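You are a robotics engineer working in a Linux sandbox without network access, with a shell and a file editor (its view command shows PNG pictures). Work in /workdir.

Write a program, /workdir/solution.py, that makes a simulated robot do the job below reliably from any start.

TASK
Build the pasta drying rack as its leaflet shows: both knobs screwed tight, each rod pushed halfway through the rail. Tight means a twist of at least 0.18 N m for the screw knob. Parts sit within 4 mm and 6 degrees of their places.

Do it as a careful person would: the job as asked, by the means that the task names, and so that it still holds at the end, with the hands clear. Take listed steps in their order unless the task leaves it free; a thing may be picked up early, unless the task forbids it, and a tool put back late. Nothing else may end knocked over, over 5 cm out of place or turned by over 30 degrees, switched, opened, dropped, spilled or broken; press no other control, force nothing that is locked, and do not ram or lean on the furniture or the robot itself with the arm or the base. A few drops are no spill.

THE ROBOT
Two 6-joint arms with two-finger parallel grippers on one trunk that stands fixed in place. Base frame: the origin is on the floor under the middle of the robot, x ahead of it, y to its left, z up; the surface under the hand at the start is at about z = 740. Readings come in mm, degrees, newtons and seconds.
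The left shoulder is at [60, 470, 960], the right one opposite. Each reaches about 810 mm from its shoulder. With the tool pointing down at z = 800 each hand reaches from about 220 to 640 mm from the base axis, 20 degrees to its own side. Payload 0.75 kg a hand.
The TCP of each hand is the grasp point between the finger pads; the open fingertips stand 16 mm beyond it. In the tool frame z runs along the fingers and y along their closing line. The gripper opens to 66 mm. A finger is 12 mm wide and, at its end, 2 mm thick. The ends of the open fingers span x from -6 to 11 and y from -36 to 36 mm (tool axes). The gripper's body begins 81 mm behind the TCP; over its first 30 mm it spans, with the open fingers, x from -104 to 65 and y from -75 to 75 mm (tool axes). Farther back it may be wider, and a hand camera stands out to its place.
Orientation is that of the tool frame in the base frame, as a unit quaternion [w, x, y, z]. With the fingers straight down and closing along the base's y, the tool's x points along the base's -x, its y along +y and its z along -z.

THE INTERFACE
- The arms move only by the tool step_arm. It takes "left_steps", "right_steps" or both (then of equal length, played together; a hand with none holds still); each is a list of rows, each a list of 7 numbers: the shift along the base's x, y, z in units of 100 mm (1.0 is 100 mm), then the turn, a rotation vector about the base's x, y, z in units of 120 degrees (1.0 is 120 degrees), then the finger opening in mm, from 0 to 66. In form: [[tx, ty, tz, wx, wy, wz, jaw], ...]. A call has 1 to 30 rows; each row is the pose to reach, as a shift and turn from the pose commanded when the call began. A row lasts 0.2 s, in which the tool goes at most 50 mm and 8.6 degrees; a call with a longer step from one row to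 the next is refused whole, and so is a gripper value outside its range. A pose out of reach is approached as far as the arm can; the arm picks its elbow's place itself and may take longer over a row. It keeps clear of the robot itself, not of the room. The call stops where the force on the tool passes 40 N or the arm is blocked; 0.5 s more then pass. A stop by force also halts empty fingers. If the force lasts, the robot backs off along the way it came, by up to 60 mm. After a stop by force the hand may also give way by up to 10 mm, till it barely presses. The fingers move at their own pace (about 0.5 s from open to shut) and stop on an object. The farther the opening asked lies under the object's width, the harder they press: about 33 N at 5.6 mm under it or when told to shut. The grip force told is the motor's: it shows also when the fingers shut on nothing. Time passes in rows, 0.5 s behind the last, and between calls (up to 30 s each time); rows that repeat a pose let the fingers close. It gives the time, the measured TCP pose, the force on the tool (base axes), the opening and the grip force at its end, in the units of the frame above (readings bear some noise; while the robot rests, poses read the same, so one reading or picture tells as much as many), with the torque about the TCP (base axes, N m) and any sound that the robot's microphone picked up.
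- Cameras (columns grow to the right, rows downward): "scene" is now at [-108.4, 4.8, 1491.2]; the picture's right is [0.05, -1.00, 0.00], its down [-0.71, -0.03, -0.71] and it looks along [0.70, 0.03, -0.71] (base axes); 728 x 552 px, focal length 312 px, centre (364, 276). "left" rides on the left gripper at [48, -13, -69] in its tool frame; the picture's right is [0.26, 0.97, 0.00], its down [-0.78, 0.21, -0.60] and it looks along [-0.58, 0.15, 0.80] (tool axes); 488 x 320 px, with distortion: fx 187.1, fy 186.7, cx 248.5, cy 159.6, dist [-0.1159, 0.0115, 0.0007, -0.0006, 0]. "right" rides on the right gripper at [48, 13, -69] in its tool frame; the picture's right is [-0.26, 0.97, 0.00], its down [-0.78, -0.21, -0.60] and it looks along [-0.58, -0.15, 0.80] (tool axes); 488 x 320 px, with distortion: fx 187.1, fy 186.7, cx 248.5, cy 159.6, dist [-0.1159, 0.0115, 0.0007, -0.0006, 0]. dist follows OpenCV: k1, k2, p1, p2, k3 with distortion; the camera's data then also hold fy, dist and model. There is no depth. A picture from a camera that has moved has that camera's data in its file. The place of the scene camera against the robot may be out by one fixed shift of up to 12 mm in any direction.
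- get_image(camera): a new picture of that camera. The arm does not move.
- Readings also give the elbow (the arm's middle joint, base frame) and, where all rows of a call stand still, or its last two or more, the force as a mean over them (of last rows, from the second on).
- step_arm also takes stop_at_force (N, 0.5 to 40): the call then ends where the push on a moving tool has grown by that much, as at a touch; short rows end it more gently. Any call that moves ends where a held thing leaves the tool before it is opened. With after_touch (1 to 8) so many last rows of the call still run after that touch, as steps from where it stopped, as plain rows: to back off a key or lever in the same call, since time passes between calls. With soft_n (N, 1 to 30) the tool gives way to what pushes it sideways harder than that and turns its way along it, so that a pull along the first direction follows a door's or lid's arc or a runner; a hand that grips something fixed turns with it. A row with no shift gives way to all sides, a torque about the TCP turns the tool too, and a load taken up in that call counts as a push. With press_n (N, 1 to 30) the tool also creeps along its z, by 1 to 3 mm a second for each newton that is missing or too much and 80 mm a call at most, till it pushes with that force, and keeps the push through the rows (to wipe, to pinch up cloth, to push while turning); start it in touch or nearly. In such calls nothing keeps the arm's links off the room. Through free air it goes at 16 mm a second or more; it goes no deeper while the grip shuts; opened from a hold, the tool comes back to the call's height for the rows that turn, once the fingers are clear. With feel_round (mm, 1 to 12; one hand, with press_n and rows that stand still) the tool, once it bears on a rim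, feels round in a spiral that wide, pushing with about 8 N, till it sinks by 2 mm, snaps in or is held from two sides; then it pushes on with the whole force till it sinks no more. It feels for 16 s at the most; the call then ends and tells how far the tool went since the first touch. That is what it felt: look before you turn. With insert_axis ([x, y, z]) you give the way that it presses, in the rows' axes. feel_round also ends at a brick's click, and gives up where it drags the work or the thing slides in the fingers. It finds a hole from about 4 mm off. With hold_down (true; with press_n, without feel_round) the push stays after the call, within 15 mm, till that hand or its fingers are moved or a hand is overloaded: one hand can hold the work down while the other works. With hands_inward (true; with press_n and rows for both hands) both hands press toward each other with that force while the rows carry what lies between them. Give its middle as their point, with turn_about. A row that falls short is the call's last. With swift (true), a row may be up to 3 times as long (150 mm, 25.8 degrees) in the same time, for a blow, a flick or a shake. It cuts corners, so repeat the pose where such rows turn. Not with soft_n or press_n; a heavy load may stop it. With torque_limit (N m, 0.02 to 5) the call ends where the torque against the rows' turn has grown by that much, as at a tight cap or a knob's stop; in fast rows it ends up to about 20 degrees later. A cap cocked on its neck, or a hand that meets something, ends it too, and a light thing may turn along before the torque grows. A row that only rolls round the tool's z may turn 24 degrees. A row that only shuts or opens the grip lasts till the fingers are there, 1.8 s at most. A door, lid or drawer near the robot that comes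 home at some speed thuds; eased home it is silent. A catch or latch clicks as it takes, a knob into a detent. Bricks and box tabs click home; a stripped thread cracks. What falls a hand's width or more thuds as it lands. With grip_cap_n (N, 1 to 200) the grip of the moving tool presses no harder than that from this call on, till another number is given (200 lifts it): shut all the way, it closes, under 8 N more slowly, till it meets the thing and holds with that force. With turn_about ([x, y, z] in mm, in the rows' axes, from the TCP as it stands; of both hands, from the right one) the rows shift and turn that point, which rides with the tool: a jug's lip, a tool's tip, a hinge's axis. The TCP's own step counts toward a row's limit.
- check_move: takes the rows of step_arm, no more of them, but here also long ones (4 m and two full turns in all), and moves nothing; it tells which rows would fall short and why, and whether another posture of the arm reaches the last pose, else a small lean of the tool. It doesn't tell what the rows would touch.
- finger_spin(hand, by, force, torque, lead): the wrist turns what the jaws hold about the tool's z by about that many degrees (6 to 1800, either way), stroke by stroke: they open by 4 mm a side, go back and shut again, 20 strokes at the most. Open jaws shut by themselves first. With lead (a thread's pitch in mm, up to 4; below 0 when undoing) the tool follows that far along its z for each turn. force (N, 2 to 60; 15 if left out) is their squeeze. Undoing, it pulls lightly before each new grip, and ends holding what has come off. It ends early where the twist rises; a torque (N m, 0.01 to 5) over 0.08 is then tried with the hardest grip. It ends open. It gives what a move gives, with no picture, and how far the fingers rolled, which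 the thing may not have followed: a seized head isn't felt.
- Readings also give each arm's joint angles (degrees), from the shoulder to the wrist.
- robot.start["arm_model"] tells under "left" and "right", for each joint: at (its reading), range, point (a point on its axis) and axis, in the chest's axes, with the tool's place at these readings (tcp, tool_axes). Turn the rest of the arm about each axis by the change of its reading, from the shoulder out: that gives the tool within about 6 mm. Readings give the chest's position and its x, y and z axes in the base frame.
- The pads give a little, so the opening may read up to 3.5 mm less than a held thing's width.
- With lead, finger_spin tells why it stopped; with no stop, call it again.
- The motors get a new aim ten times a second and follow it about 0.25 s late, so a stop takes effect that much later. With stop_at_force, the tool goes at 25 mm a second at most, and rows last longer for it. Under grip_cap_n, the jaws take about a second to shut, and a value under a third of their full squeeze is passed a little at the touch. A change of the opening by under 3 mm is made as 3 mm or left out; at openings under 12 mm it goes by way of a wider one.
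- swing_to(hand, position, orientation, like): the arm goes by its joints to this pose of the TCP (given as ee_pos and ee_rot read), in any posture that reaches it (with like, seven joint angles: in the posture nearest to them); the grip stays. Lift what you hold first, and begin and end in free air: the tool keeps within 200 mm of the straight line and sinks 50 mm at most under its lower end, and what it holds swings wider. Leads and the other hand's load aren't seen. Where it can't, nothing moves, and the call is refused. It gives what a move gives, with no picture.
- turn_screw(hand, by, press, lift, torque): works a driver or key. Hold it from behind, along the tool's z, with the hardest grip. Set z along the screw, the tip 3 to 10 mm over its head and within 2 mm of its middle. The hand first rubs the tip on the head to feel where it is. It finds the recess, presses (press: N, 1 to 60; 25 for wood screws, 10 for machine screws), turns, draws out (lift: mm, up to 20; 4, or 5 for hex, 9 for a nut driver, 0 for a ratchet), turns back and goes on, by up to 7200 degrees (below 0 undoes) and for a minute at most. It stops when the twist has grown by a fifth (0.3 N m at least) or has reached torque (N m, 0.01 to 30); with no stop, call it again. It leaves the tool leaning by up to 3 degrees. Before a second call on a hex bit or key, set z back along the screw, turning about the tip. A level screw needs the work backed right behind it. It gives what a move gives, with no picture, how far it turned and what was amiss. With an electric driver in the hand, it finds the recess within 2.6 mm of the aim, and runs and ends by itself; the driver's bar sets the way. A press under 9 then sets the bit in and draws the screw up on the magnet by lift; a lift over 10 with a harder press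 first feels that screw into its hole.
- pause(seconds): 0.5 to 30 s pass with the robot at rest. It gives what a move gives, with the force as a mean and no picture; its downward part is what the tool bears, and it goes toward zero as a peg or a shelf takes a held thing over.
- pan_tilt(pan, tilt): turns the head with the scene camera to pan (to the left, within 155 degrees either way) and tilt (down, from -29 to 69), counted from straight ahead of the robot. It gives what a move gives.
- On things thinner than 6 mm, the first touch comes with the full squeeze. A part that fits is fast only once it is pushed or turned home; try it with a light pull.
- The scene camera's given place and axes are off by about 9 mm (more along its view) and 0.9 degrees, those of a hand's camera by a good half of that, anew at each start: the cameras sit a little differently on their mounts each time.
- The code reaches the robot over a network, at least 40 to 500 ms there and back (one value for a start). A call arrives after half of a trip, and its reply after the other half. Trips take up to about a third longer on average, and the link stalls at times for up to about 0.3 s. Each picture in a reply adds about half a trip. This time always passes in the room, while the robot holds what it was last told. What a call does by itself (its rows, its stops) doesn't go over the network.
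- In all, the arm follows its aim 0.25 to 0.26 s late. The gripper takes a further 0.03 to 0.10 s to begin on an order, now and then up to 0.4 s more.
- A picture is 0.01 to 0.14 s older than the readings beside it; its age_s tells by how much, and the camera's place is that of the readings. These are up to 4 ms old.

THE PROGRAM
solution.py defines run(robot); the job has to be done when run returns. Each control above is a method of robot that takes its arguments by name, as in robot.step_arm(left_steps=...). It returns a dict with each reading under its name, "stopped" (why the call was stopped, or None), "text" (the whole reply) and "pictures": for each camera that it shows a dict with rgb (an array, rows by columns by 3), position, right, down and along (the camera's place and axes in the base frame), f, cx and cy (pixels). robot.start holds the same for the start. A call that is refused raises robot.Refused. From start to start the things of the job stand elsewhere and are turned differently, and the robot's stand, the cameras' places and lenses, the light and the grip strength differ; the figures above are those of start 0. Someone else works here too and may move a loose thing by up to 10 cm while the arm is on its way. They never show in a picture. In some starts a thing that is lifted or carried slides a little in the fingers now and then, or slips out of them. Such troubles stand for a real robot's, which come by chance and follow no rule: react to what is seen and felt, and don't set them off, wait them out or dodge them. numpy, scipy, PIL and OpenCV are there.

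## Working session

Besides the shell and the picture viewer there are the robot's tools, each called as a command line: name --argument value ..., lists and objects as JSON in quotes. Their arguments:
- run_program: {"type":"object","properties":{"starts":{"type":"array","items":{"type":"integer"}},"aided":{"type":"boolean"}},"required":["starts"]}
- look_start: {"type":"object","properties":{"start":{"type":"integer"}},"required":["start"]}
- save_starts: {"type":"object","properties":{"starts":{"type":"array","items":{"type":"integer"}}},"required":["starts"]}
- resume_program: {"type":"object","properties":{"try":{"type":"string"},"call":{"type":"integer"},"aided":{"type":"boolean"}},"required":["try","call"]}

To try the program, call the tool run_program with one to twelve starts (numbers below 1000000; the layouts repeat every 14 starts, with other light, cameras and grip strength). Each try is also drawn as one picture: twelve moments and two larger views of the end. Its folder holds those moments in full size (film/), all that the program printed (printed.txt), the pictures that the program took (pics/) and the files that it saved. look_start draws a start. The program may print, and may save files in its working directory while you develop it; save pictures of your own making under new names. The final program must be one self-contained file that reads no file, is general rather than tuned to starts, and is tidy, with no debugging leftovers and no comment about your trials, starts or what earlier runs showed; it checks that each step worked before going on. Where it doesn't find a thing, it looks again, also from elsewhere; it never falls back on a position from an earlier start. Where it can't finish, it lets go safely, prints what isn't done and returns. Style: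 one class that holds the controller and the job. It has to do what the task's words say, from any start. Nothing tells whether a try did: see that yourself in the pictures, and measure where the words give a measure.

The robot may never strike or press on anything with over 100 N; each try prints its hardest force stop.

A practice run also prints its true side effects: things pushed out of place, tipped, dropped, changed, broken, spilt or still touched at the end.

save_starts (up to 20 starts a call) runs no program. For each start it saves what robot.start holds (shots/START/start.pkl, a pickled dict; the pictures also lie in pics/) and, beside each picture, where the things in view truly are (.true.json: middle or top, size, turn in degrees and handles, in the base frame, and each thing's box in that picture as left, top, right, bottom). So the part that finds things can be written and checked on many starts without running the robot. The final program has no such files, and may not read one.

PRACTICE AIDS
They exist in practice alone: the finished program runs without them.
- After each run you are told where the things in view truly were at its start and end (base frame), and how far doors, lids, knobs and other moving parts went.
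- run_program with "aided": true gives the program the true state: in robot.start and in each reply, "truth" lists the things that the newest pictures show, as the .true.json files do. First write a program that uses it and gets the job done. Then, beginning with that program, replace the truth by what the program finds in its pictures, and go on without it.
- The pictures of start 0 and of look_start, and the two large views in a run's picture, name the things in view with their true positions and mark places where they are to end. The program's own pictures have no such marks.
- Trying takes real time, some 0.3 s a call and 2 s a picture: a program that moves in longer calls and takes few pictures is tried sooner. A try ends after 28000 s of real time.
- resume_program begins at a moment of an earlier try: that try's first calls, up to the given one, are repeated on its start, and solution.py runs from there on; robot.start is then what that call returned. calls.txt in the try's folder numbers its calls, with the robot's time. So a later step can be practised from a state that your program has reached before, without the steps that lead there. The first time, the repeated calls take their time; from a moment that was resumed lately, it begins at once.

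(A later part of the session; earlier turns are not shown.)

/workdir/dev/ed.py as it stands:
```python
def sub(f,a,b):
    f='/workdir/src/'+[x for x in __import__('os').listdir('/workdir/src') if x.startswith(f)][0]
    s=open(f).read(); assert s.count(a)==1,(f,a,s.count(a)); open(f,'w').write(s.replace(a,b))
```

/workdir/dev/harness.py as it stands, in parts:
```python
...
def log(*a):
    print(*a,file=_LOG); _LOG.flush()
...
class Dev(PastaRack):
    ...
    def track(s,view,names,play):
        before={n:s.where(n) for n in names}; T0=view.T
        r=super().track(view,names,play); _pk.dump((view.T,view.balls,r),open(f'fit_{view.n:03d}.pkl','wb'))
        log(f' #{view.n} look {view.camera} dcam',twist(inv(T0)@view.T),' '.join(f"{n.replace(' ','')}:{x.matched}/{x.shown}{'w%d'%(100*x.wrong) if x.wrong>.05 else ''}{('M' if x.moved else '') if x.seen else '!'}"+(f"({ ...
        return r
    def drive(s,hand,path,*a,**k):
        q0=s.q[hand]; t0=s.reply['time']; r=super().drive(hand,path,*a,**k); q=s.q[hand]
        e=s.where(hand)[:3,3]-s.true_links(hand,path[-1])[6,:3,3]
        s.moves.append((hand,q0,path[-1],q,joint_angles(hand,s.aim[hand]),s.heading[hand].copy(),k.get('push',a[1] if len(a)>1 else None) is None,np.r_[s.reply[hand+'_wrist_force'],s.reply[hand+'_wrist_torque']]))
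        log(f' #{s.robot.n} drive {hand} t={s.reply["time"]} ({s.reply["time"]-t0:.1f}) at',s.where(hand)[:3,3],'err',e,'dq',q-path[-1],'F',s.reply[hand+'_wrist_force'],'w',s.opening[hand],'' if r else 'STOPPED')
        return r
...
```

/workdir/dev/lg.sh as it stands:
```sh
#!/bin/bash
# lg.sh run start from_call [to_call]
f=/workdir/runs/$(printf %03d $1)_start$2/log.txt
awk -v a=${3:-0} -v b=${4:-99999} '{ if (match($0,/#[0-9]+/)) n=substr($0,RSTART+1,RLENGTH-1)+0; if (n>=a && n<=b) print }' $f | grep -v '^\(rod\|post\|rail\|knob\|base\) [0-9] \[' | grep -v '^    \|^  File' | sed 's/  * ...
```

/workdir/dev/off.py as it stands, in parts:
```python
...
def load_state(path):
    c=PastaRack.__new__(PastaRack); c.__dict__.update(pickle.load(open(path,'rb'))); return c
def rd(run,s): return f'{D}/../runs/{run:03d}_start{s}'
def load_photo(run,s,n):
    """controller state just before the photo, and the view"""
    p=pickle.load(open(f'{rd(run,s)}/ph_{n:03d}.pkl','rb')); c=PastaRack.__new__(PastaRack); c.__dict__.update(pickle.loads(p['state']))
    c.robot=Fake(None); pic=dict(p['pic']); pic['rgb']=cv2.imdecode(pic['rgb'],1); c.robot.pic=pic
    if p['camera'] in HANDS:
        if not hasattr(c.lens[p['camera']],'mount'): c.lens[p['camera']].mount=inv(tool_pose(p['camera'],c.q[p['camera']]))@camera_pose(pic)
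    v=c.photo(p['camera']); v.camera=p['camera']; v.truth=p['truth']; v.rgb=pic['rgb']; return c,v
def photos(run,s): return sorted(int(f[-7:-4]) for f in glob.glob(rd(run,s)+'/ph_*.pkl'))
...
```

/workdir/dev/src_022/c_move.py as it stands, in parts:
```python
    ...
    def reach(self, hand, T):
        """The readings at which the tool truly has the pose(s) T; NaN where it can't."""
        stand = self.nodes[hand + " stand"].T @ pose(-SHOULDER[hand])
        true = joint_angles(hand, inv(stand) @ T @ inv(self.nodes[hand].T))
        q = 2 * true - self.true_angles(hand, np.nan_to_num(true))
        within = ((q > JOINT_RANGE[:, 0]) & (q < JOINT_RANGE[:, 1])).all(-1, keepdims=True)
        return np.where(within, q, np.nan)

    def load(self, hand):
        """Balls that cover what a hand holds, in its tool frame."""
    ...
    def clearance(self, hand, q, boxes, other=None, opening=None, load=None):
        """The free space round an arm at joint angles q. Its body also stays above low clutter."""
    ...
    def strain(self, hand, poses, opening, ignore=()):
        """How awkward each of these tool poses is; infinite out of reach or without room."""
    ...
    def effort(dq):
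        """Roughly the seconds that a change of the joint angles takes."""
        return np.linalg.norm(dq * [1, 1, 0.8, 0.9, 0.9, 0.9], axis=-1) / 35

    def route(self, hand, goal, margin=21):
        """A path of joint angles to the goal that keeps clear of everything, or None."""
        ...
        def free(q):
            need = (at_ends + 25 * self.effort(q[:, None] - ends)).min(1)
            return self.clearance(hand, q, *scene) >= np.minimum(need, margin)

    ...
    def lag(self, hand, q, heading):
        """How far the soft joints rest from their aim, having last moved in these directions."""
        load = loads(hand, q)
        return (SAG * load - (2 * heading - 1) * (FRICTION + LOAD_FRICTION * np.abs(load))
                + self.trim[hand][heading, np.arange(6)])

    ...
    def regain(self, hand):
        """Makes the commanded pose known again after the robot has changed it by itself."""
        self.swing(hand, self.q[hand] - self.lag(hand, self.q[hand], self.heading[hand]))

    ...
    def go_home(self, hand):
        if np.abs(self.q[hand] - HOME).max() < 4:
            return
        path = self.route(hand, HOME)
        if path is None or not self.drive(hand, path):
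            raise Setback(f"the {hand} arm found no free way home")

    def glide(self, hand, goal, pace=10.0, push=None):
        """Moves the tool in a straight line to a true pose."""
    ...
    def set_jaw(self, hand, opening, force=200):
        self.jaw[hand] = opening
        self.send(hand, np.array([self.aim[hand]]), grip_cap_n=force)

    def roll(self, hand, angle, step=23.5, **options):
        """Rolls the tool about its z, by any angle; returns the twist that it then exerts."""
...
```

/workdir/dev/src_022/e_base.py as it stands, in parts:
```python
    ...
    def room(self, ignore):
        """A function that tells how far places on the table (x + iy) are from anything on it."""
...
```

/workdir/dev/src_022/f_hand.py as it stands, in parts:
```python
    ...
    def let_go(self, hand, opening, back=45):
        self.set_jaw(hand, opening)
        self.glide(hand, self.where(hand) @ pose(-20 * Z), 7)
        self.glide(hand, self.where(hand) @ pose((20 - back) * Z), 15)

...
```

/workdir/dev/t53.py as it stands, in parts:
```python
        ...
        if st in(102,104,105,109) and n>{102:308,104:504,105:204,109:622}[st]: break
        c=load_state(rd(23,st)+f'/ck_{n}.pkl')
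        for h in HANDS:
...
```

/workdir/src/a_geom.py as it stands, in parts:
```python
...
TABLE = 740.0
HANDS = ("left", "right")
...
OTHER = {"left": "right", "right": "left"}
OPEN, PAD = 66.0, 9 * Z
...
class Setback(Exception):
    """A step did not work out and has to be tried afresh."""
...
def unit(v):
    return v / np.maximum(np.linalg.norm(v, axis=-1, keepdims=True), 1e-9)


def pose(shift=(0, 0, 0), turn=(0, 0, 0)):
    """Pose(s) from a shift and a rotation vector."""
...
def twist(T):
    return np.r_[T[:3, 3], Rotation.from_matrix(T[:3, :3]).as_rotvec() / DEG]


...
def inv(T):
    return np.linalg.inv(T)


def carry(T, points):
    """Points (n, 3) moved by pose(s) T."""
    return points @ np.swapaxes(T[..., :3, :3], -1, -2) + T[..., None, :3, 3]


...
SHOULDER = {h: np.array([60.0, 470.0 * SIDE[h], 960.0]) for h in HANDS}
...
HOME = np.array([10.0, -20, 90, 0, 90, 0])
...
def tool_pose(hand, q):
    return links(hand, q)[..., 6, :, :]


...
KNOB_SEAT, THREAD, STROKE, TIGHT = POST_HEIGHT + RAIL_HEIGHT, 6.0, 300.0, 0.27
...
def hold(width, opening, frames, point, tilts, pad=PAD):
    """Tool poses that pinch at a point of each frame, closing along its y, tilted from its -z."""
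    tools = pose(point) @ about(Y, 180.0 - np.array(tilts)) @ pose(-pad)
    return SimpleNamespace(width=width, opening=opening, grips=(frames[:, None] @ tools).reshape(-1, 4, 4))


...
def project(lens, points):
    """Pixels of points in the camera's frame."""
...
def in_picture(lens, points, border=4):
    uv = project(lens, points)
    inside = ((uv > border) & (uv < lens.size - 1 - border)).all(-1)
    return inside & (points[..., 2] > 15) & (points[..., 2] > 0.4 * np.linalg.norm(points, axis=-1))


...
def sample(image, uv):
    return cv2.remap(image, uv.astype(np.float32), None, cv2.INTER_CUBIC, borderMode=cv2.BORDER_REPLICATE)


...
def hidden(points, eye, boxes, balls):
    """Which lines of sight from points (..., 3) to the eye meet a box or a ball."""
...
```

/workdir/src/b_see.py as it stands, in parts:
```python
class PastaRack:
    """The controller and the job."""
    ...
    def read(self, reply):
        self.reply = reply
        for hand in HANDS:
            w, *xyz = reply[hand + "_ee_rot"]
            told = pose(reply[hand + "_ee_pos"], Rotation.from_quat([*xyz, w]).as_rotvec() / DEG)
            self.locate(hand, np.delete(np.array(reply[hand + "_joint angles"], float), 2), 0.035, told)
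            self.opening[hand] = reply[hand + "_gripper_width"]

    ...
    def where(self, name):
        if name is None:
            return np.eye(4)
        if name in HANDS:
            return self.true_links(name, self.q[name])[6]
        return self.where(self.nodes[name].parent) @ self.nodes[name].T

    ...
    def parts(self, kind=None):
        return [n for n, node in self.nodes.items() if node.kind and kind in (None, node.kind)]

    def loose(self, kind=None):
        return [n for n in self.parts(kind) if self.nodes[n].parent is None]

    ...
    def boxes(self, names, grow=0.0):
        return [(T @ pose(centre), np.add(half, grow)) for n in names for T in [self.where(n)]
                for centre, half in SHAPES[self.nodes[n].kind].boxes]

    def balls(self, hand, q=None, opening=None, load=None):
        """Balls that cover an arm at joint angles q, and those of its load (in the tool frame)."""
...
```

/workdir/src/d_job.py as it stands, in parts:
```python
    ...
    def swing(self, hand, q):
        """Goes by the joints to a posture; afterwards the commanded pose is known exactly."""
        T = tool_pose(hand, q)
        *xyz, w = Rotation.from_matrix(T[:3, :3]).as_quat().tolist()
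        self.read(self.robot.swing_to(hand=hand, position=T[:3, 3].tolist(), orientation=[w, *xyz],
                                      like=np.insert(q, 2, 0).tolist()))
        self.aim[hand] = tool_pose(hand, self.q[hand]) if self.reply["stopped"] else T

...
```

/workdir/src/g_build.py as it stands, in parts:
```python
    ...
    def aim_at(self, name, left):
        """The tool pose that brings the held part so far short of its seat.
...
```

```bash
cd /workdir/dev; cp -r ../src src_023; cat > p2.py <<'E'
from ed import sub
sub('a','''PLATFORM = (np.array([[1, 0, 0, -110], [0, 1, 0, 0], [0, 0, 1, TABLE], [0, 0, 0, 1]]), np.array([290, 700, 95]))
''','')
sub('a','''JOINT_AXIS = (2, 1, 1, 0, 1, 0)
''','''JOINT_AXIS = (2, 1, 1, 0, 1, 0)
PLATFORM = (pose((-110, 0, TABLE)), np.array([290, 700, 95]))
MAST = (pose((-130, 0, 1100)), np.array([110, 200, 500]))
PEDESTAL = 75.0
''')
sub('b','''{"platform": PLATFORM}''','''{"platform": PLATFORM, "mast": MAST}''')
sub('b','''        self.trim = {hand: np.zeros((2, 6)) for hand in HANDS}
''','''        self.trim = {hand: np.zeros((2, 6)) for hand in HANDS}
        self.barred = {hand: [] for hand in HANDS}
''')
sub('b','''        self.reply = reply
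''','''        self.reply, self.halted = reply, reply["stopped"] or "out of reach" in reply["text"]
''')
sub('c','''        """The free space round an arm at joint angles q. Its body also stays above low clutter."""''',
'''        """The free space round an arm at joint angles q.

        Its body also stays above low clutter, and its hand away from its own pedestal and the axis over it.
        """''')
sub('c','''        for T, half in boxes:
            outside = np.abs((centres''','''        free[..., 8:] = np.minimum(free[..., 8:], np.linalg.norm(centres[..., 8:, :2] - SHOULDER[hand][:2], axis=-1) - PEDESTAL)
        for T, half in boxes:
            outside = np.abs((centres''')
sub('c','''        return (free - radii).min(-1)
''','''        return np.min([(free - radii).min(-1)] + [60 * self.effort(q - barred) - 15 for barred in self.barred[hand]], 0)
''')
sub('c','''    def strain(self, hand, poses, opening, ignore=()):
        """How awkward each of these tool poses is; infinite out of reach or without room."""''',
'''    def strain(self, hand, poses, opening, ignore=(), room=6):
        """How awkward these tool poses are, given the room wanted round them; infinite where they can't be taken."""''')
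sub('c','''np.maximum(1 - free / 6, 0))''','''np.maximum(room - free, 0) / 6)''')
sub('c','''            if self.reply["stopped"]:
                self.regain(hand)
                return False''','''            if self.halted:
                self.bumped = self.reply["stopped"]
                self.regain(hand)
                return False''')
sub('c','''        self.swing(hand, self.q[hand] - self.lag(hand, self.q[hand], self.heading[hand]))
''','''        self.swing(hand, self.q[hand] - self.lag(hand, self.q[hand], self.heading[hand]))
''')
sub('c','''    def travel(self, hand, goal):''','''    def journey(self, hand, goal):
        """Goes to joint angles by a free path, if there is one. Postures that the arm can't pass are barred."""
        for _ in range(3):
            path = self.route(hand, goal)
            if path is None or self.drive(hand, path):
                return path is not None
            self.barred[hand].append(path[min(self.effort(path - self.q[hand]).argmin() + 4, len(path) - 1)])
            if self.bumped:
                raise Setback(f"the {hand} arm was stopped on its way")
        return False

    def travel(self, hand, goal):''')
sub('c','''        path = None if crowded else self.route(hand, goal)
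        if path is None:
            self.go_home(OTHER[hand])
            path = self.route(hand, goal)
        if path is None or not self.drive(hand, path):
            raise Setback(f"the {hand} arm found no free way")
''','''        if crowded or not self.journey(hand, goal):
            self.go_home(OTHER[hand])
            if not self.journey(hand, goal):
                raise Setback(f"the {hand} arm found no free way")
''')
sub('c','''        if np.abs(self.q[hand] - HOME).max() < 4:
            return
        path = self.route(hand, HOME)
        if path is None or not self.drive(hand, path):
''','''        if np.abs(self.q[hand] - HOME).max() > 4 and not self.journey(hand, HOME):
''')
sub('c','''        for view in sorted(views, key=worth, reverse=True)[:3]:
            path = self.route(hand, view.q)
            if path is not None and self.drive(hand, path):
                return view
        return None''','''        return next((view for view in sorted(views, key=worth, reverse=True)[:3] if self.journey(hand, view.q)), None)''')
E
python3 p2.py; cat > t54.py <<'E'
from off import *
import pickle,re
# keep-out clearance at the stall postures and in good runs
def own(c,h,q): return c.clearance(h,q,[MAST],None,66)
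for run,st,call in((22,23,586),(22,27,2670),(22,27,2830),(23,102,322),(23,102,326),(23,105,207)):
    L=[l for l in open(rd(run,st)+'/log.txt') if ' drive ' in l]; ns=[int(re.match(r' #(\d+)',l)[1]) for l in L]
    if not os.path.exists(rd(run,st)+'/moves.pkl'): continue
    M=pickle.load(open(rd(run,st)+'/moves.pkl','rb')); k=int(np.searchsorted(ns,call))
    c=load_state(rd(run,st)+'/ck_5.pkl'); c.barred={h:[] for h in HANDS}; h,q=M[k][0],M[k][3]
    print(run,st,ns[k],h,q,own(c,h,q))
for st in(100,101,103,106,107,108,110):
    M=pickle.load(open(rd(23,st)+'/moves.pkl','rb')); c=load_state(rd(23,st)+'/ck_5.pkl'); c.barred={h:[] for h in HANDS}
    v=np.array([own(c,m[0],m[3]) if c.clearance(m[0],m[3],[],None,66)!=c.clearance(m[0],m[3]*[0,1,1,1,1,1],[],None,66) or 1 else 99 for m in M])
    tb=np.array([(c.balls(m[0],m[3],66)[5:,2]-TABLE-np.where(c.balls(m[0],m[3],66)[5:,3]>=20,30,-8)-c.balls(m[0],m[3],66)[5:,3]).min() for m in M])
    print(st,len(M),np.sort(v[v<tb-1e-6])[:12].round())
E
python3 t54.py
```

```text
22 23 586 right [105.79 -28.82 145.78 -14.99  90.38  95.12] -20.5937810032505
22 27 2670 right [144.91 -55.   152.33 -39.5  104.86 106.71] -58.94836058203387
22 27 2830 right [126.48 -28.9  157.47 -42.02  79.12 164.83] -22.029517909192222
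23 102 322 left [ 69.9    2.01 151.84 -38.93 101.26  61.71] -2.325842491413198
23 102 326 left [ 69.99   2.1  152.13 -39.02 101.31  61.71] -3.6512608347270685
23 105 208 left [ 41.57  11.46  86.06   1.09  83.58 145.8 ] 205.0828560253216
100 404 [-42. -42.  -3.  13.  14.  16.  17.  22.  26.  37.  38.  51.]
101 323 [-29.  -9.   9.  13.  39.  40.  52.  53.  54.  54.  59.  63.]
103 341 [-38. -17.  -2.   1.   8.  22.  23.  30.  30.  36.  47.  50.]
106 406 [-40. -34. -33. -16.  14.  32.  37.  45.  50.  51.  54.  56.]
107 372 [-46. -45. -44. -12. -10.  -2.   9.  15.  19.  21.  34.  35.]
108 356 [-42. -28.  -9.  -2.  31.  39.  42.  50.  71.  75.  82.  83.]
110 358 [-44. -39.  -8.   5.  24.  28.  29.  39.  47.  66.  72.  74.]
```

```bash
cd /workdir/dev; cat > t54.py <<'E'
from off import *
import pickle,re
for st in(100,101,103,106,107,108,110):
    M=pickle.load(open(rd(23,st)+'/moves.pkl','rb')); c=load_state(rd(23,st)+'/ck_5.pkl'); c.barred={h:[] for h in HANDS}
    L=[l for l in open(rd(23,st)+'/log.txt') if ' drive ' in l]; ns=[int(re.match(r' #(\d+)',l)[1]) for l in L]
    out=[]
    for n,m in zip(ns,M):
        h,q=m[0],m[3]; b=c.balls(h,q,66); col=(np.linalg.norm(b[13:,:2]-SHOULDER[h][:2],axis=1)-75-b[13:,3]).min()
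        mast=(np.linalg.norm(np.maximum(np.abs(b[5:,:3]-MAST[0][:3,3])-MAST[1],0),axis=1)-b[5:,3]).min()
        if min(col,mast)<10: out.append(f'#{n}{h[0]} c{col:.0f} m{mast:.0f} {tool_pose(h,q)[:3,3].round()}'.replace('.',''))
    print(st,'; '.join(out))
E
python3 t54.py
```

```text
100 #10l c176 m-42 [ 76 142 955]; #12l c207 m-3 [ 127  115 1039]; #18r c186 m-42 [  89  -98 1026]
101 #8l c297 m9 [142  61 950]; #20r c-29 m146 [ 183 -387 1078]; #218l c344 m-9 [193 -55 955]
103 #8l c183 m1 [ 150  132 1043]; #19r c104 m-17 [  77 -205  965]; #386r c72 m-2 [  76 -234 1027]; #743l c250 m8 [141  64 940]; #748r c316 m-38 [104  16 932]
106 #10l c343 m-33 [114 -28 942]; #117r c159 m-40 [  73 -152 1012]; #528l c130 m-16 [118 198 949]; #831r c373 m-34 [ 115   59 1034]
107 #64r c117 m-12 [  99 -176  964]; #118l c-44 m193 [ 244  443 1081]; #128r c-10 m187 [ 188 -367 1108]; #260l c209 m9 [214 107 971]; #748r c118 m-2 [ 124 -193  989]; #750r c360 m-45 [ 66  22 986]; #752r c-46 m217 [ 210 -451 1127]
108 #8l c240 m-2 [ 146   74 1042]; #86l c-28 m145 [ 200  437 1109]; #92r c376 m-42 [ 96  62 993]; #94r c365 m-9 [  92   93 1065]
110 #19r c394 m-44 [ 96  46 964]; #76r c164 m5 [ 125 -168 1005]; #769l c246 m-8 [ 122   31 1008]; #780r c338 m-39 [ 112   -2 1019]
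```

```bash
cd /workdir/dev; cat > p2.py <<'E'
from ed import sub
sub('a','''MAST = (pose((-130, 0, 1100)), np.array([110, 200, 500]))''','''MAST = (pose((-150, 0, 1100)), np.array([80, 150, 500]))''')
sub('c','''        self.swing(hand, self.q[hand] - self.lag(hand, self.q[hand], self.heading[hand]))
''','''        q = self.q[hand] - self.lag(hand, self.q[hand], self.heading[hand])
        try:
            self.swing(hand, q)
        except self.robot.Refused:
            self.aim[hand] = tool_pose(hand, self.q[hand])
''')
sub('c','''        """Rolls the tool about its z, by any angle; returns the twist that it then exerts."""''',
'''        """Rolls the tool about its z, by any angle; returns the twist that it then exerts, and why it stopped."""''')
sub('c','''        return -axis @ self.reply[hand + "_wrist_torque"]
''','''        result = -axis @ self.reply[hand + "_wrist_torque"], self.reply["stopped"]
        if self.halted:
            self.regain(hand)
        return result
''')
sub('g','''                torque = max(self.roll(hand, 12, 4) for _ in range(2))''','''                torque = max(self.roll(hand, 12, 4)[0] for _ in range(2))''')
sub('g','''                snug = self.roll(hand, STROKE, torque_limit=0.2) > 0.15 or self.reply["stopped"]
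''','''                torque, stopped = self.roll(hand, STROKE, torque_limit=0.2)
                snug = torque > 0.15 or stopped
''')
sub('g','''            if self.reply["stopped"]:
                self.regain(hand)
''','')
sub('g','''        self.glide(self.nodes[name].parent, self.aim_at(name, left), pace, push)
''','''        hand, goal = self.nodes[name].parent, self.aim_at(name, left)
        if np.isnan(self.reach(hand, goal)[0]):
            raise Setback(f"the {name} can't be brought to its place in this grip")
        self.glide(hand, goal, pace, push)
''')
sub('g','''        claimed = self.reach(hand, np.array(poses + [poses[0] @ pose(-50 * Z)]))
''','''        claimed = np.vstack([self.q[hand], self.reach(hand, np.array(poses + [poses[0] @ pose(-50 * Z)]))])
''')
sub('f','''            pick = 1 + tools[:, 2, 2] + sum(self.strain(hand, tools @ pose(-back * Z), hold.opening) for back in (0, 40))
''','''            pick = 1 + tools[:, 2, 2] + self.access(hand, tools, hold.opening) + self.strain(hand, pose(50 * Z) @ tools, hold.opening)
''')
sub('f','''            total = total + sum(self.strain(hand, T, hold.opening, [name]) for T in (ends, pose(stand_off) @ ends))
''','''            total = (total + self.access(hand, ends, hold.opening, [name])
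                     + self.strain(hand, pose(stand_off) @ ends, hold.opening, [name]))
''')
sub('f','''    def choose(self, name''','''    def access(self, hand, tools, opening, ignore=()):
        """How awkward it is to come to these tool poses, or to leave them, along the fingers."""
        return self.strain(hand, tools, opening, ignore) + self.strain(hand, tools @ pose(-BACK * Z), opening, ignore, 18)

    def choose(self, name''')
sub('f','''            cost = 1 + tools[:, 2, 2] + sum(self.strain(hand, tools @ pose(-back * Z), hold.opening) for back in (0, 40))
            cost = cost + 2 * self.strain(hand, track[:, None] @ grips, hold.opening, rack).max(0)
''','''            cost = (1 + tools[:, 2, 2] + self.access(hand, tools, hold.opening) + self.access(hand, track[-1] @ grips, hold.opening, rack)
                    + 2 * self.strain(hand, track[:, None] @ grips, hold.opening, rack).max(0))
''')
sub('f','''            costs += sum(self.strain(hand, pose(height * Z) @ places @ inv(node.T), OPEN) for height in (6, 45))
''','''            tools = pose(6 * Z) @ places @ inv(node.T)
            costs += self.access(hand, tools, OPEN) + self.strain(hand, pose(39 * Z) @ tools, OPEN)
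''')
sub('f','''    def let_go(self, hand, opening, back=45):
        self.set_jaw(hand, opening)
        self.glide(hand, self.where(hand) @ pose(-20 * Z), 7)
        self.glide(hand, self.where(hand) @ pose((20 - back) * Z), 15)
''','''    def let_go(self, hand, opening):
        self.set_jaw(hand, opening)
        self.glide(hand, self.where(hand) @ pose(-20 * Z), 7)
        self.glide(hand, self.where(hand) @ pose((20 - BACK) * Z), 15)
''')
sub('f''','''36), OPEN), 60)''','''36), OPEN))''')
sub('f''','''hold.opening, 70)''','''hold.opening)''')
sub('g''','''seat.hold.opening, 50)''','''seat.hold.opening)''')
sub('g''','''        self.let_go(hand, hold.opening, 50)''','''        self.let_go(hand, hold.opening)''')
sub('z''','''self.jaw[hand], 50)''','''self.jaw[hand])''')
sub('a','''OPEN, PAD = 66.0, 9 * Z''','''OPEN, PAD, BACK = 66.0, 9 * Z, 55.0''')
E
python3 p2.py; cat > t55.py <<'E'
from off import *
import pickle,re,sys
# how the plans change: replay the choice at each step checkpoint
class Stop(Exception): pass
class C(PastaRack):
    def take(s,plan):
        T=s.where(plan.name)@plan.grip; raise Stop(f'{plan.name.replace(" ","")}:{plan.hand[0]}:{plan.cost:.1f}:t{np.degrees(np.arccos(-T[2,2])):.0f}')
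    def relocate(s,name,wish):
        try: PastaRack.relocate(s,name,wish)
        except Stop as e: raise Stop('RELOC '+str(e))
    def go_home(s,h): raise Stop('')
for st in map(int,sys.argv[2:]):
    tags=dict((int(b),a) for a,b in re.findall(r'CHECKPOINT ((?:set_|move_b|reseat).*?) +call (\d+)',open(rd(int(sys.argv[1]),st)+'/log.txt').read()))
    out=[]; t0=time.time()
    for n in sorted(tags):
        c=load_state(rd(int(sys.argv[1]),st)+f'/ck_{n}.pkl'); c.__class__=C
        if 'MAST' in globals(): c.barred={h:[] for h in HANDS}; c.fixtures['mast']=MAST
        w=tags[n].split(' ',1)
        try: getattr(c,w[0])(*w[1:]); out.append(f'{n}:none')
        except (Stop,Setback) as e: out.append(f'{n}:{e}')
    print(st,round(time.time()-t0),' '.join(out),flush=True)
E
python3 t55.py 23 100 101 103 107 > o1.txt 2>&1 &
mkdir -p old/dev; rm -rf old/src; cp -r src_023 old/src; cp off.py t55.py old/dev/; ln -sfn /workdir/runs old/runs; (cd old/dev; python3 t55.py 23 100 101 103 107 > ../../o2.txt 2>&1); wait; cat o1.txt; echo; cat o2.txt
```

```text
100 5 40:RELOC knob1:l:1.3:t0 58:base1:l:0.4:t10 73:base1:r:0.7:t20 86:base1:l:0.0:t0 100:post2:r:-0.2:t40 132:post1:r:4.8:t50 166:rail1:r:0.5:t30 199:knob1:r:0.0:t0 290:knob2:r:1.5:t45 382:rod3:l:5.7:t10 456:rod1:l:6.0:t5 503:rod5:l:6.6:t5 546:rod7:l:7.1:t5 591:rod6:l:7.7:t5 636:rod4:l:8.7:t5 681:rod2:l:9.6:t5 724:rod2:l:0.6:t11 756:rod1:l:2.5:t14 771:rod5:l:2.5:t11 810:rod1:l:2.5:t14 844:rod7:l:2.1:t11
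101 6 37:RELOC knob1:r:0.4:t0 58:base1:l:0.1:t10 72:base1:l:3.4:t20 85:post1:r:0.8:t50 130:post2:r:5.2:t60 161:rail1:r:0.2:t20 197:knob2:r:0.1:t0 290:knob1:r:6.5:t45 331:knob1:r:6.3:t45 419:rod1:l:5.4:t10 461:rod2:l:5.9:t5 507:rod7:l:6.2:t5 554:rod5:l:6.5:t5 597:rod6:l:6.9:t6 638:rod4:l:7.4:t5 680:rod3:l:7.8:t5
103 9 38:base1:r:0.6:t20 51:base1:l:0.7:t0 65:base1:l:0.6:t20 78:base1:r:0.1:t10 92:post1:r:-0.5:t40 123:post2:r:2.3:t40 154:rail1:r:0.6:t10 186:knob1:r:0.0:t0 276:knob2:r:1.6:t45 365:rod4:l:3.0:t5 397:rod6:l:6.3:t10 456:rod7:l:6.1:t5 502:rod5:l:6.4:t5 547:rod4:l:6.9:t5 590:rod1:l:7.4:t5 633:rod3:l:15.6:t5 692:rod2:l:4.6:t5 752:rod6:r:2.5:t11
107 5 40:base1:r:0.2:t10 69:base1:r:0.0:t0 82:base1:l:0.0:t0 98:RELOC post1:r:4.3:t50 138:RELOC post1:r:4.1:t50 156:post1:r:0.3:t40 197:RELOC post2:r:7.4:t65 215:post2:r:1.2:t0 246:rail1:r:0.0:t10 278:knob2:r:0.0:t0 364:knob1:r:2.3:t45 457:rod1:l:6.1:t5 512:rod2:l:6.6:t5 559:rod4:l:7.0:t5 600:rod3:l:7.4:t5 644:rod6:l:8.0:t5 689:rod5:l:8.3:t5 732:the rod 7 is out of reach 760:rod6:l:2.7:t11 778:rod7:l:10.2:t10

100 4 40:RELOC knob1:l:1.3:t0 58:base1:l:0.4:t10 73:base1:r:0.5:t20 86:base1:l:0.0:t0 100:post2:r:-0.5:t40 132:post1:r:3.5:t50 166:rail1:r:0.4:t30 199:knob1:r:0.0:t0 290:knob2:r:1.2:t45 382:rod3:l:5.6:t10 456:rod1:l:6.0:t5 503:rod5:l:6.6:t5 546:rod7:l:7.1:t5 591:rod6:l:7.7:t5 636:rod4:l:8.6:t5 681:rod2:l:9.6:t5 724:rod2:l:0.6:t11 756:rod1:l:2.5:t11 771:rod5:l:2.5:t11 810:rod1:l:2.4:t11 844:rod7:l:2.1:t11
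101 4 37:RELOC knob1:r:0.4:t0 58:base1:l:0.1:t10 72:base1:l:2.3:t20 85:post1:r:-0.2:t50 130:post2:r:4.0:t60 161:rail1:r:0.2:t20 197:knob2:r:0.0:t0 290:knob1:r:6.0:t45 331:knob1:r:5.8:t45 419:rod1:l:5.3:t5 461:rod2:l:5.9:t5 507:rod7:l:6.2:t5 554:rod5:l:6.5:t5 597:rod6:l:6.9:t6 638:rod4:l:7.4:t5 680:rod3:l:7.8:t5
103 9 38:base1:r:0.5:t20 51:base1:l:0.7:t0 65:base1:l:0.6:t20 78:base1:r:0.1:t10 92:post1:r:-0.7:t40 123:post2:r:2.0:t40 154:rail1:r:0.5:t10 186:knob1:r:0.0:t0 276:knob2:r:1.2:t45 365:rod4:l:2.9:t10 397:rod6:l:6.2:t10 456:rod7:l:6.1:t5 502:rod5:l:6.4:t5 547:rod4:l:6.9:t5 590:rod1:l:7.4:t5 633:rod3:l:12.1:t5 692:rod2:l:4.5:t5 752:rod6:r:2.4:t11
107 4 40:base1:r:0.2:t10 69:base1:r:0.0:t0 82:base1:l:0.0:t0 98:RELOC post1:r:2.9:t45 138:RELOC post1:r:3.4:t50 156:post1:r:-0.0:t40 197:RELOC post2:r:4.9:t55 215:post2:r:1.2:t0 246:rail1:r:0.0:t10 278:knob2:r:0.0:t0 364:knob1:r:1.9:t45 457:rod1:l:6.1:t5 512:rod2:l:6.5:t5 559:rod4:l:7.0:t5 600:rod3:l:7.4:t5 644:rod6:l:8.0:t5 689:rod5:l:8.3:t5 732:the rod 7 is out of reach 760:rod6:l:2.7:t11 778:rod7:l:9.2:t10
```

```bash
cd /workdir/dev; cat > t56.py <<'E'
from off import *
for st,n in((107,457),(107,732),(107,778),(103,590),(103,633),(103,692)):
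    c=load_state(rd(23,st)+f'/ck_{n}.pkl'); print(st,n)
    for r in c.loose('rod'): print('   ',r,twist(c.where(r)))
    print('   ',{k:(twist(T)[[0,1,5]].round().tolist(),h.round().tolist()) for k,(T,h) in c.fixtures.items() if k not in('platform',)})
E
python3 t56.py | cut -c1-700; cd ..; dev/lg.sh 23 107 725 780 | grep -v drive | cut -c1-250
```

```text
107 457
    rod 1 [505.76 309.83 757.27   0.29  -0.   177.81]
    rod 2 [506.46 339.92 758.01   0.     0.2   -2.19]
    rod 3 [508.71 400.13 758.57   0.     0.21  -2.22]
    rod 4 [507.48 370.22 758.11   0.01   0.32  -2.2 ]
    rod 5 [510.95 460.47 758.88   0.63  -0.01 177.85]
    rod 6 [509.73 430.38 758.51   0.01   0.37  -2.27]
    rod 7 [ 562.81 -207.64  758.02   -0.     -0.     -1.29]
    {'wall': ([400.0, 770.0, 0.0], [900, 200, 500]), 'back -500': ([968.0, -500.0, 0.0], [200, 500, 290]), 'back 500': ([909.0, 500.0, 0.0], [200, 500, 290]), 'rest': ([509.0, 128.0, -2.0], [76, 110, 2]), 'rest, comb -1': ([440.0, 130.0, -2.0], [7, 110, 18]), 'rest, comb 1': ([579.0, 125.0, -2.0], [7, 110, 18]), 'clutter 0': ([438.0, 522.0, 90.0], [8.0, 24.0, 45.0]), 'clutter 1': ([552.0, 510.0, 90.0], [16.0, 88.0, 45.0]), 'clutter 3': ([450.0, -360.0, 90.0], [11.0, 11.0, 45.0]), 'clutter 6': ([554.0, -416.0, 27.0], [12.0, 7.0, 45.0]), 'clutter 7': ([460.0, -412.0, 90.0], [14.0, 11.0, 45.0]), 'clutter 10': ([450.0, -465.0, 90.0], [11.0, 11.0, 45.0]), 'clutter 13': ([462.0, -523.0, 45.0], [13
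107 732
    rod 7 [ 562.81 -207.64  758.02   -0.     -0.     -1.29]
    {'wall': ([400.0, 770.0, 0.0], [900, 200, 500]), 'back -500': ([968.0, -500.0, 0.0], [200, 500, 290]), 'back 500': ([909.0, 500.0, 0.0], [200, 500, 290]), 'rest': ([509.0, 128.0, -2.0], [76, 110, 2]), 'rest, comb -1': ([440.0, 130.0, -2.0], [7, 110, 18]), 'rest, comb 1': ([579.0, 125.0, -2.0], [7, 110, 18]), 'clutter 0': ([438.0, 522.0, 90.0], [8.0, 24.0, 45.0]), 'clutter 1': ([552.0, 510.0, 90.0], [16.0, 88.0, 45.0]), 'clutter 3': ([450.0, -360.0, 90.0], [11.0, 11.0, 45.0]), 'clutter 6': ([554.0, -416.0, 27.0], [12.0, 7.0, 45.0]), 'clutter 7': ([460.0, -412.0, 90.0], [14.0, 11.0, 45.0]), 'clutter 10': ([450.0, -465.0, 90.0], [11.0, 11.0, 45.0]), 'clutter 13': ([462.0, -523.0, 45.0], [13
107 778
    rod 7 [513.15 492.6  757.94   0.     0.02  -2.16]
    {'wall': ([400.0, 787.0, 0.0], [900, 200, 500]), 'back -500': ([855.0, -500.0, 0.0], [200, 500, 290]), 'back 500': ([875.0, 500.0, 0.0], [200, 500, 290]), 'rest': ([513.0, 491.0, -2.0], [76.0, 200.0, 2.0]), 'rest, comb -1': ([443.0, 494.0, -2.0], [7.0, 200.0, 18.0]), 'rest, comb 1': ([583.0, 488.0, -2.0], [7.0, 200.0, 18.0]), 'clutter 0': ([242.0, -182.0, 90.0], [18.0, 8.0, 45.0]), 'clutter 1': ([458.0, -360.0, 76.0], [14.0, 25.0, 45.0]), 'clutter 3': ([462.0, -415.0, 90.0], [11.0, 14.0, 45.0]), 'clutter 4': ([455.0, -467.0, 45.0], [11.0, 15.0, 45.0]), 'clutter 5': ([564.0, -470.0, 63.0], [25.0, 34.0, 45.0]), 'clutter 6': ([610.0, -465.0, 90.0], [61.0, 21.0, 45.0]), 'clutter 7': ([468.0,
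103 590
    rod 1 [528.3  398.57 758.09   0.03   0.21 -18.27]
    rod 2 [472.1  229.7  757.84   0.5   -0.1  157.71]
    rod 3 [481.16 255.31 757.77  -0.    -0.01 -18.04]
    {'wall': ([400.0, 770.0, 0.0], [900, 200, 500]), 'back -500': ([855.0, -500.0, 0.0], [200, 500, 290]), 'back 500': ([887.0, 500.0, 0.0], [200, 500, 290]), 'rest': ([502.0, 316.0, -19.0], [76.0, 110.0, 2.0]), 'rest, comb -1': ([435.0, 339.0, -19.0], [7.0, 110.0, 18.0]), 'rest, comb 1': ([568.0, 293.0, -19.0], [7.0, 110.0, 18.0]), 'clutter 1': ([501.0, -464.0, 45.0], [15.0, 24.0, 45.0]), 'clutter 2': ([514.0, -515.0, 63.0], [14.0, 23.0, 45.0]), 'clutter 4': ([500.0, -570.0, 45.0], [13.0, 24.0, 45.0]), 'clutter 6': ([585.0, -558.0, 16.0], [31.0, 67.0, 45.0]), 'clutter 7': ([520.0, -630.0, 45.0], [13.0, 34.0, 45.0])}
103 633
    rod 2 [472.07 229.72 757.84   0.49  -0.1  157.72]
    rod 3 [481.12 255.33 757.77  -0.    -0.01 -18.03]
    {'wall': ([400.0, 770.0, 0.0], [900, 200, 500]), 'back -500': ([855.0, -500.0, 0.0], [200, 500, 290]), 'back 500': ([887.0, 500.0, 0.0], [200, 500, 290]), 'rest': ([502.0, 316.0, -19.0], [76.0, 110.0, 2.0]), 'rest, comb -1': ([435.0, 339.0, -19.0], [7.0, 110.0, 18.0]), 'rest, comb 1': ([568.0, 293.0, -19.0], [7.0, 110.0, 18.0]), 'clutter 1': ([501.0, -464.0, 45.0], [15.0, 24.0, 45.0]), 'clutter 2': ([514.0, -515.0, 63.0], [14.0, 23.0, 45.0]), 'clutter 4': ([500.0, -570.0, 45.0], [13.0, 24.0, 45.0]), 'clutter 6': ([585.0, -558.0, 16.0], [31.0, 67.0, 45.0]), 'clutter 7': ([520.0, -630.0, 45.0], [13.0, 34.0, 45.0])}
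103 692
    rod 2 [472.16 229.55 757.85   0.5   -0.1  157.73]
    {'wall': ([400.0, 770.0, 0.0], [900, 200, 500]), 'back -500': ([855.0, -500.0, 0.0], [200, 500, 290]), 'back 500': ([887.0, 500.0, 0.0], [200, 500, 290]), 'rest': ([502.0, 316.0, -19.0], [76.0, 110.0, 2.0]), 'rest, comb -1': ([435.0, 339.0, -19.0], [7.0, 110.0, 18.0]), 'rest, comb 1': ([568.0, 293.0, -19.0], [7.0, 110.0, 18.0]), 'clutter 1': ([501.0, -464.0, 45.0], [15.0, 24.0, 45.0]), 'clutter 2': ([514.0, -515.0, 63.0], [14.0, 23.0, 45.0]), 'clutter 4': ([500.0, -570.0, 45.0], [13.0, 24.0, 45.0]), 'clutter 6': ([585.0, -558.0, 16.0], [31.0, 67.0, 45.0]), 'clutter 7': ([520.0, -630.0, 45.0], [13.0, 34.0, 45.0])}
 #725 look left dcam [0 0 0 0 0 -0] base1:38/38 post1:19/21 rod5:17/20
 #726 look right dcam [0 0.1 0.1 0 0 0] base1:15/17w5 rail1:33/35 post1:8/15! post2:26/29 rod5:65/69
 offset [0.5 -0.4 -1.1 -0.1 -0.1 0.7] sd [0.73, 0.43]
 #731 look left dcam [0 0.2 0 0 0 0] base1:45/47 rail1:20/22 post1:35/40 rod5:68/68(1.6mm,0.9d)
 #732 look right dcam [0 0.1 -0.1 0 0 -0] base1:15/17w5 rail1:34/35 post2:26/29 rod5:72/80
 final [0.8 0.5 -1.4 0 0.6 0.2] [0.6 0.3]
== CHECKPOINT set_rod call 732 t=1264.8
== CHECKPOINT relocate rod 7 call 732 t=1264.8
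SETBACK the rod 7 is out of reach
== CHECKPOINT recover call 732 t=1264.8
== CHECKPOINT scan call 736 t=1275.3
 #737 look scene dcam [0 0 0 0 0 -0] base1:122/135
 #738 look left dcam [0 0 0 0 0 0] 
 #740 look left dcam [-0.3 -0.3 0.1 -0.1 0.1 0] base1:82/82 rod1:26/26 rod2:48/54 rod3:61/69 rod4:51/56 rod5:62/68 rod6:64/71 rail1:28/28 post1:61/64 knob1:18/57!
 #743 look left dcam [0 0 -0.1 0 0 -0] base1:127/128(3.1mm,0.4d) rod1:20/22M(3.6mm,0.9d) rod2:27/35(3.5mm,0.4d) rod3:47/52M(3.1mm,0.5d) rod4:44/53M(7.3mm,0.5d) rod5:54/64M(2.9mm,0.3d) rod6:52/55M(3.3mm,0.4d) rod7:0/48w100! rail1:13/20(3.0mm,0.4d) pos
 #745 look left dcam [0 -0.1 -0.4 -0.1 -0.1 0] base1:127/127 rod1:42/49(1.0mm,0.2d) rod2:65/86 rod3:48/75(1.3mm,0.2d) rod4:72/83M(4.9mm,0.2d) rod5:75/83 rod6:78/86(1.2mm,0.1d) rod7:0/74w100! rail1:14/16 post1:54/60 knob1:28/59 knob2:50/54
 #747 look right dcam [0 0 0 0 0 0] 
 #749 look right dcam [0.5 0.2 -0.2 0 0.1 -0] base1:136/139(1.5mm,0.2d) rod1:19/19(1.3mm,0.3d) rod5:12/15(1.1mm,0.4d) rod7:0/96w100! rail1:17/22(1.5mm,0.2d) post2:60/66(1.9mm,0.2d) knob2:42/60(1.9mm,0.2d)
 #751 look right dcam [0.2 -0.3 -0.5 -0.1 0.1 -0.1] base1:104/135 rod1:21/21 rod2:33/40 rod3:43/43 rod4:41/44(1.1mm,0.3d) rod5:20/20 rod6:43/44 rail1:25/35 post1:26/26 post2:48/48 knob2:47/64
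 #753 look right dcam [0 -0.3 0 0 -0.1 0] base1:64/67(1.6mm,0.0d) rod1:40/57(1.2mm,0.1d) rod2:20/43(1.5mm,0.1d) rod3:14/29(1.1mm,0.0d) rod4:15/41(1.4mm,0.1d) rod5:32/44(1.4mm,0.2d) rod6:13/19(1.2mm,0.1d) rod7:0/96w100! rail1:25/30(1.5mm,0.0d) post2:4
 #755 look scene dcam [0.3 -0.3 0.1 0 0 -0] base1:121/134 rod1:69/73 rod2:73/78 rod3:70/78 rod4:76/78 rod5:77/77 rod6:78/78 rod7:0/96w100! rail1:68/69 post1:56/58 post2:48/56 knob1:44/53 knob2:38/49
 search rod 1/1 in 4.6s [513 490.9 758 -2.2]
 #757 look left dcam [-0.1 0.3 0.1 0 0 0] base1:87/96 rod7:58/96 rail1:39/39 post1:52/55 knob1:36/37 knob2:19/23
 #759 look left dcam [0 0.4 0.5 0.1 0.1 -0] base1:34/34 rod3:42/42(1.4mm,0.1d) rod4:23/23 rod5:54/54(1.3mm,0.1d) rod6:51/51(1.3mm,0.1d) rod7:87/96(1.2mm,0.4d) rail1:35/35 post1:50/57 knob1:39/51
== CHECKPOINT reseat rod 6 call 760 t=1337.0
 #762 look left dcam [0.1 0 0.1 0 0 -0] base1:53/54 rail1:35/35 post1:49/53 post2:15/15 rod6:75/75
 #764 look left dcam [0 0 0 0 0 0] base1:26/26 rail1:19/20 post1:29/31 rod6:66/66
 #771 look left dcam [0 0 0 0 0 0] base1:15/15 rod6:17/20(1.2mm,1.6d)
 #772 look right dcam [0.2 0.2 0 0 0 -0] base1:36/40w7 rail1:50/51 post1:12/12 post2:38/38 rod6:46/57
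 offset [-0.6 -0.6 0 -0.5 -2.1 0.1] sd [1.1, 0.31]
 #777 look left dcam [0 -0.1 -0.1 0 0 0] base1:44/44 rail1:22/22 post1:36/40 post2:11/11 rod6:47/47(1.2mm,0.9d)
 #778 look right dcam [0 -0.1 0 0 0 -0] base1:36/40 rail1:51/51 post1:13/13 post2:38/39 rod6:66/70(1.5mm,0.5d)
 final [-0.8 -0.2 -0.8 -0.5 -0.6 0.2] [0.6 0.3]
== CHECKPOINT set_rod call 778 t=1364.3
```

```bash
cd /workdir; dev/lg.sh 23 107 5 140 | grep -v drive | cut -c1-330 | grep "search\|CHECK\|SETB\|rod7"
```

```text
 search base 1/1 in 3.5s [456 98.2 740 -83.9]
 search rod 7/7 in 15.7s [505.4 310.4 758 177.5] [506 340.1 758 -2.4] [509.5 400.4 758 -2.5] [507.2 370.5 758 -2.6] [512.2 461 758 177.4] [510.2 431.1 758 -2.7] [562.8 -207.6 758 -1.3]
 search rail 1/1 in 13.5s [526.7 -212.1 752 -0.9]
 search post 2/2 in 12.2s [647.6 -34.8 740 -8.8] [707.6 -67.9 740 -6.5]
 search knob 2/2 in 8.3s [621.7 -111.9 740 5.1] [522.5 -333.6 740 13.1]
== CHECKPOINT move_base call 40 t=105.3
SETBACK the base 1 is not where it was
== CHECKPOINT recover call 44 t=112.7
== CHECKPOINT scan call 50 t=124.1
 search base 1/1 in 1.1s [384.2 104.7 740 -89.7]
== CHECKPOINT move_base call 69 t=162.4
== CHECKPOINT move_base call 82 t=184.3
== CHECKPOINT move_base call 98 t=206.3
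== CHECKPOINT set_post call 98 t=206.3
== CHECKPOINT relocate post 1 call 98 t=206.3
SETBACK the post 1 has slipped out
== CHECKPOINT recover call 108 t=223.7
== CHECKPOINT scan call 115 t=237.7
 search post 1/1 in 5.3s [646.6 -32.3 740 -5.3]
== CHECKPOINT set_post call 138 t=295.4
== CHECKPOINT relocate post 1 call 138 t=295.4
```

```bash
cd /workdir/dev; cat > t57.py <<'E'
from off import *
for a,b in((121,145),(161,185),(187,221)):
    cf=load_state(rd(23,111)+f'/ck_{b}.pkl'); T=cf.where('post 1'); print(a,b,T[:3,3],T[:3,2])
    for n in photos(23,111):
        if not a<n<=b: continue
        c,v=load_photo(23,111,n); f=pickle.load(open(f'{rd(23,111)}/fit_{n:03d}.pkl','rb')); v.T=f[0]
        out=[]
        for S in (T,T@pose(150*Z,180*Y)):
            side=unit(np.cross(S[:3,2],S[:3,3]-v.T[:3,3]))
            pts=carry(S,np.outer([160,168,176],Z))[:,None]+np.outer(np.arange(-9,10,1.5),side)
            loc=carry(inv(v.T),pts.reshape(-1,3))
            ok=in_picture(v.lens,loc).all() and not hidden(pts,v.T[:3,3],c.boxes([x for x in c.parts() if x!='post 1']),v.balls).any()
            g=sample(v.image,project(v.lens,loc).reshape(3,-1,2)).mean(-1)
            out.append(f'{np.median(g.std(1)):.3f}' if ok else '  -  ')
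        print('  ',n,v.camera,round(np.linalg.norm(T[:3,3]-v.T[:3,3])),out)
E
python3 t57.py
```

```text
121 145 [ 644.33 -145.07  753.  ] [-0.78 -0.62  0.  ]
   122 scene 1057 ['0.025', '0.175']
   123 left 815 ['0.014', '0.107']
   125 left 691 ['0.006', '  -  ']
   127 left 720 ['0.020', '0.107']
   129 left 571 ['  -  ', '  -  ']
   131 right 655 ['0.014', '0.119']
   133 right 686 ['0.007', '0.127']
   135 right 666 ['0.026', '0.146']
   137 right 675 ['0.019', '0.083']
   139 scene 1057 ['0.022', '0.127']
   141 right 464 ['0.023', '0.239']
   143 right 446 ['  -  ', '0.223']
161 185 [ 526.21 -237.1   753.01] [ 0.79  0.62 -0.  ]
   162 scene 994 ['0.120', '0.019']
   163 left 843 ['0.103', '0.010']
   165 left 615 ['  -  ', '  -  ']
   167 left 866 ['0.072', '0.012']
   169 left 797 ['  -  ', '0.031']
   171 right 566 ['0.090', '0.016']
   173 right 577 ['0.102', '0.023']
   175 right 631 ['  -  ', '0.016']
   178 right 508 ['0.136', '0.009']
   180 scene 994 ['0.154', '0.022']
   182 right 319 ['0.231', '0.019']
   184 right 269 ['0.198', '  -  ']
187 221 [ 752.54 -160.13  740.  ] [-0. -0.  1.]
   188 scene 1154 ['0.172', '0.021']
   189 left 888 ['  -  ', '0.088']
   191 left 717 ['0.083', '  -  ']
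   193 left 836 ['0.073', '0.041']
   195 left 722 ['  -  ', '0.037']
   197 right 723 ['  -  ', '0.161']
   199 right 803 ['0.091', '0.027']
   201 right 762 ['0.123', '0.020']
   203 right 612 ['0.207', '  -  ']
   205 scene 1147 ['0.248', '0.047']
   207 left 672 ['  -  ', '  -  ']
   209 left 677 ['  -  ', '  -  ']
   211 left 747 ['  -  ', '  -  ']
   214 right 559 ['0.167', '0.017']
   216 right 642 ['  -  ', '0.012']
   220 right 350 ['  -  ', '  -  ']
```

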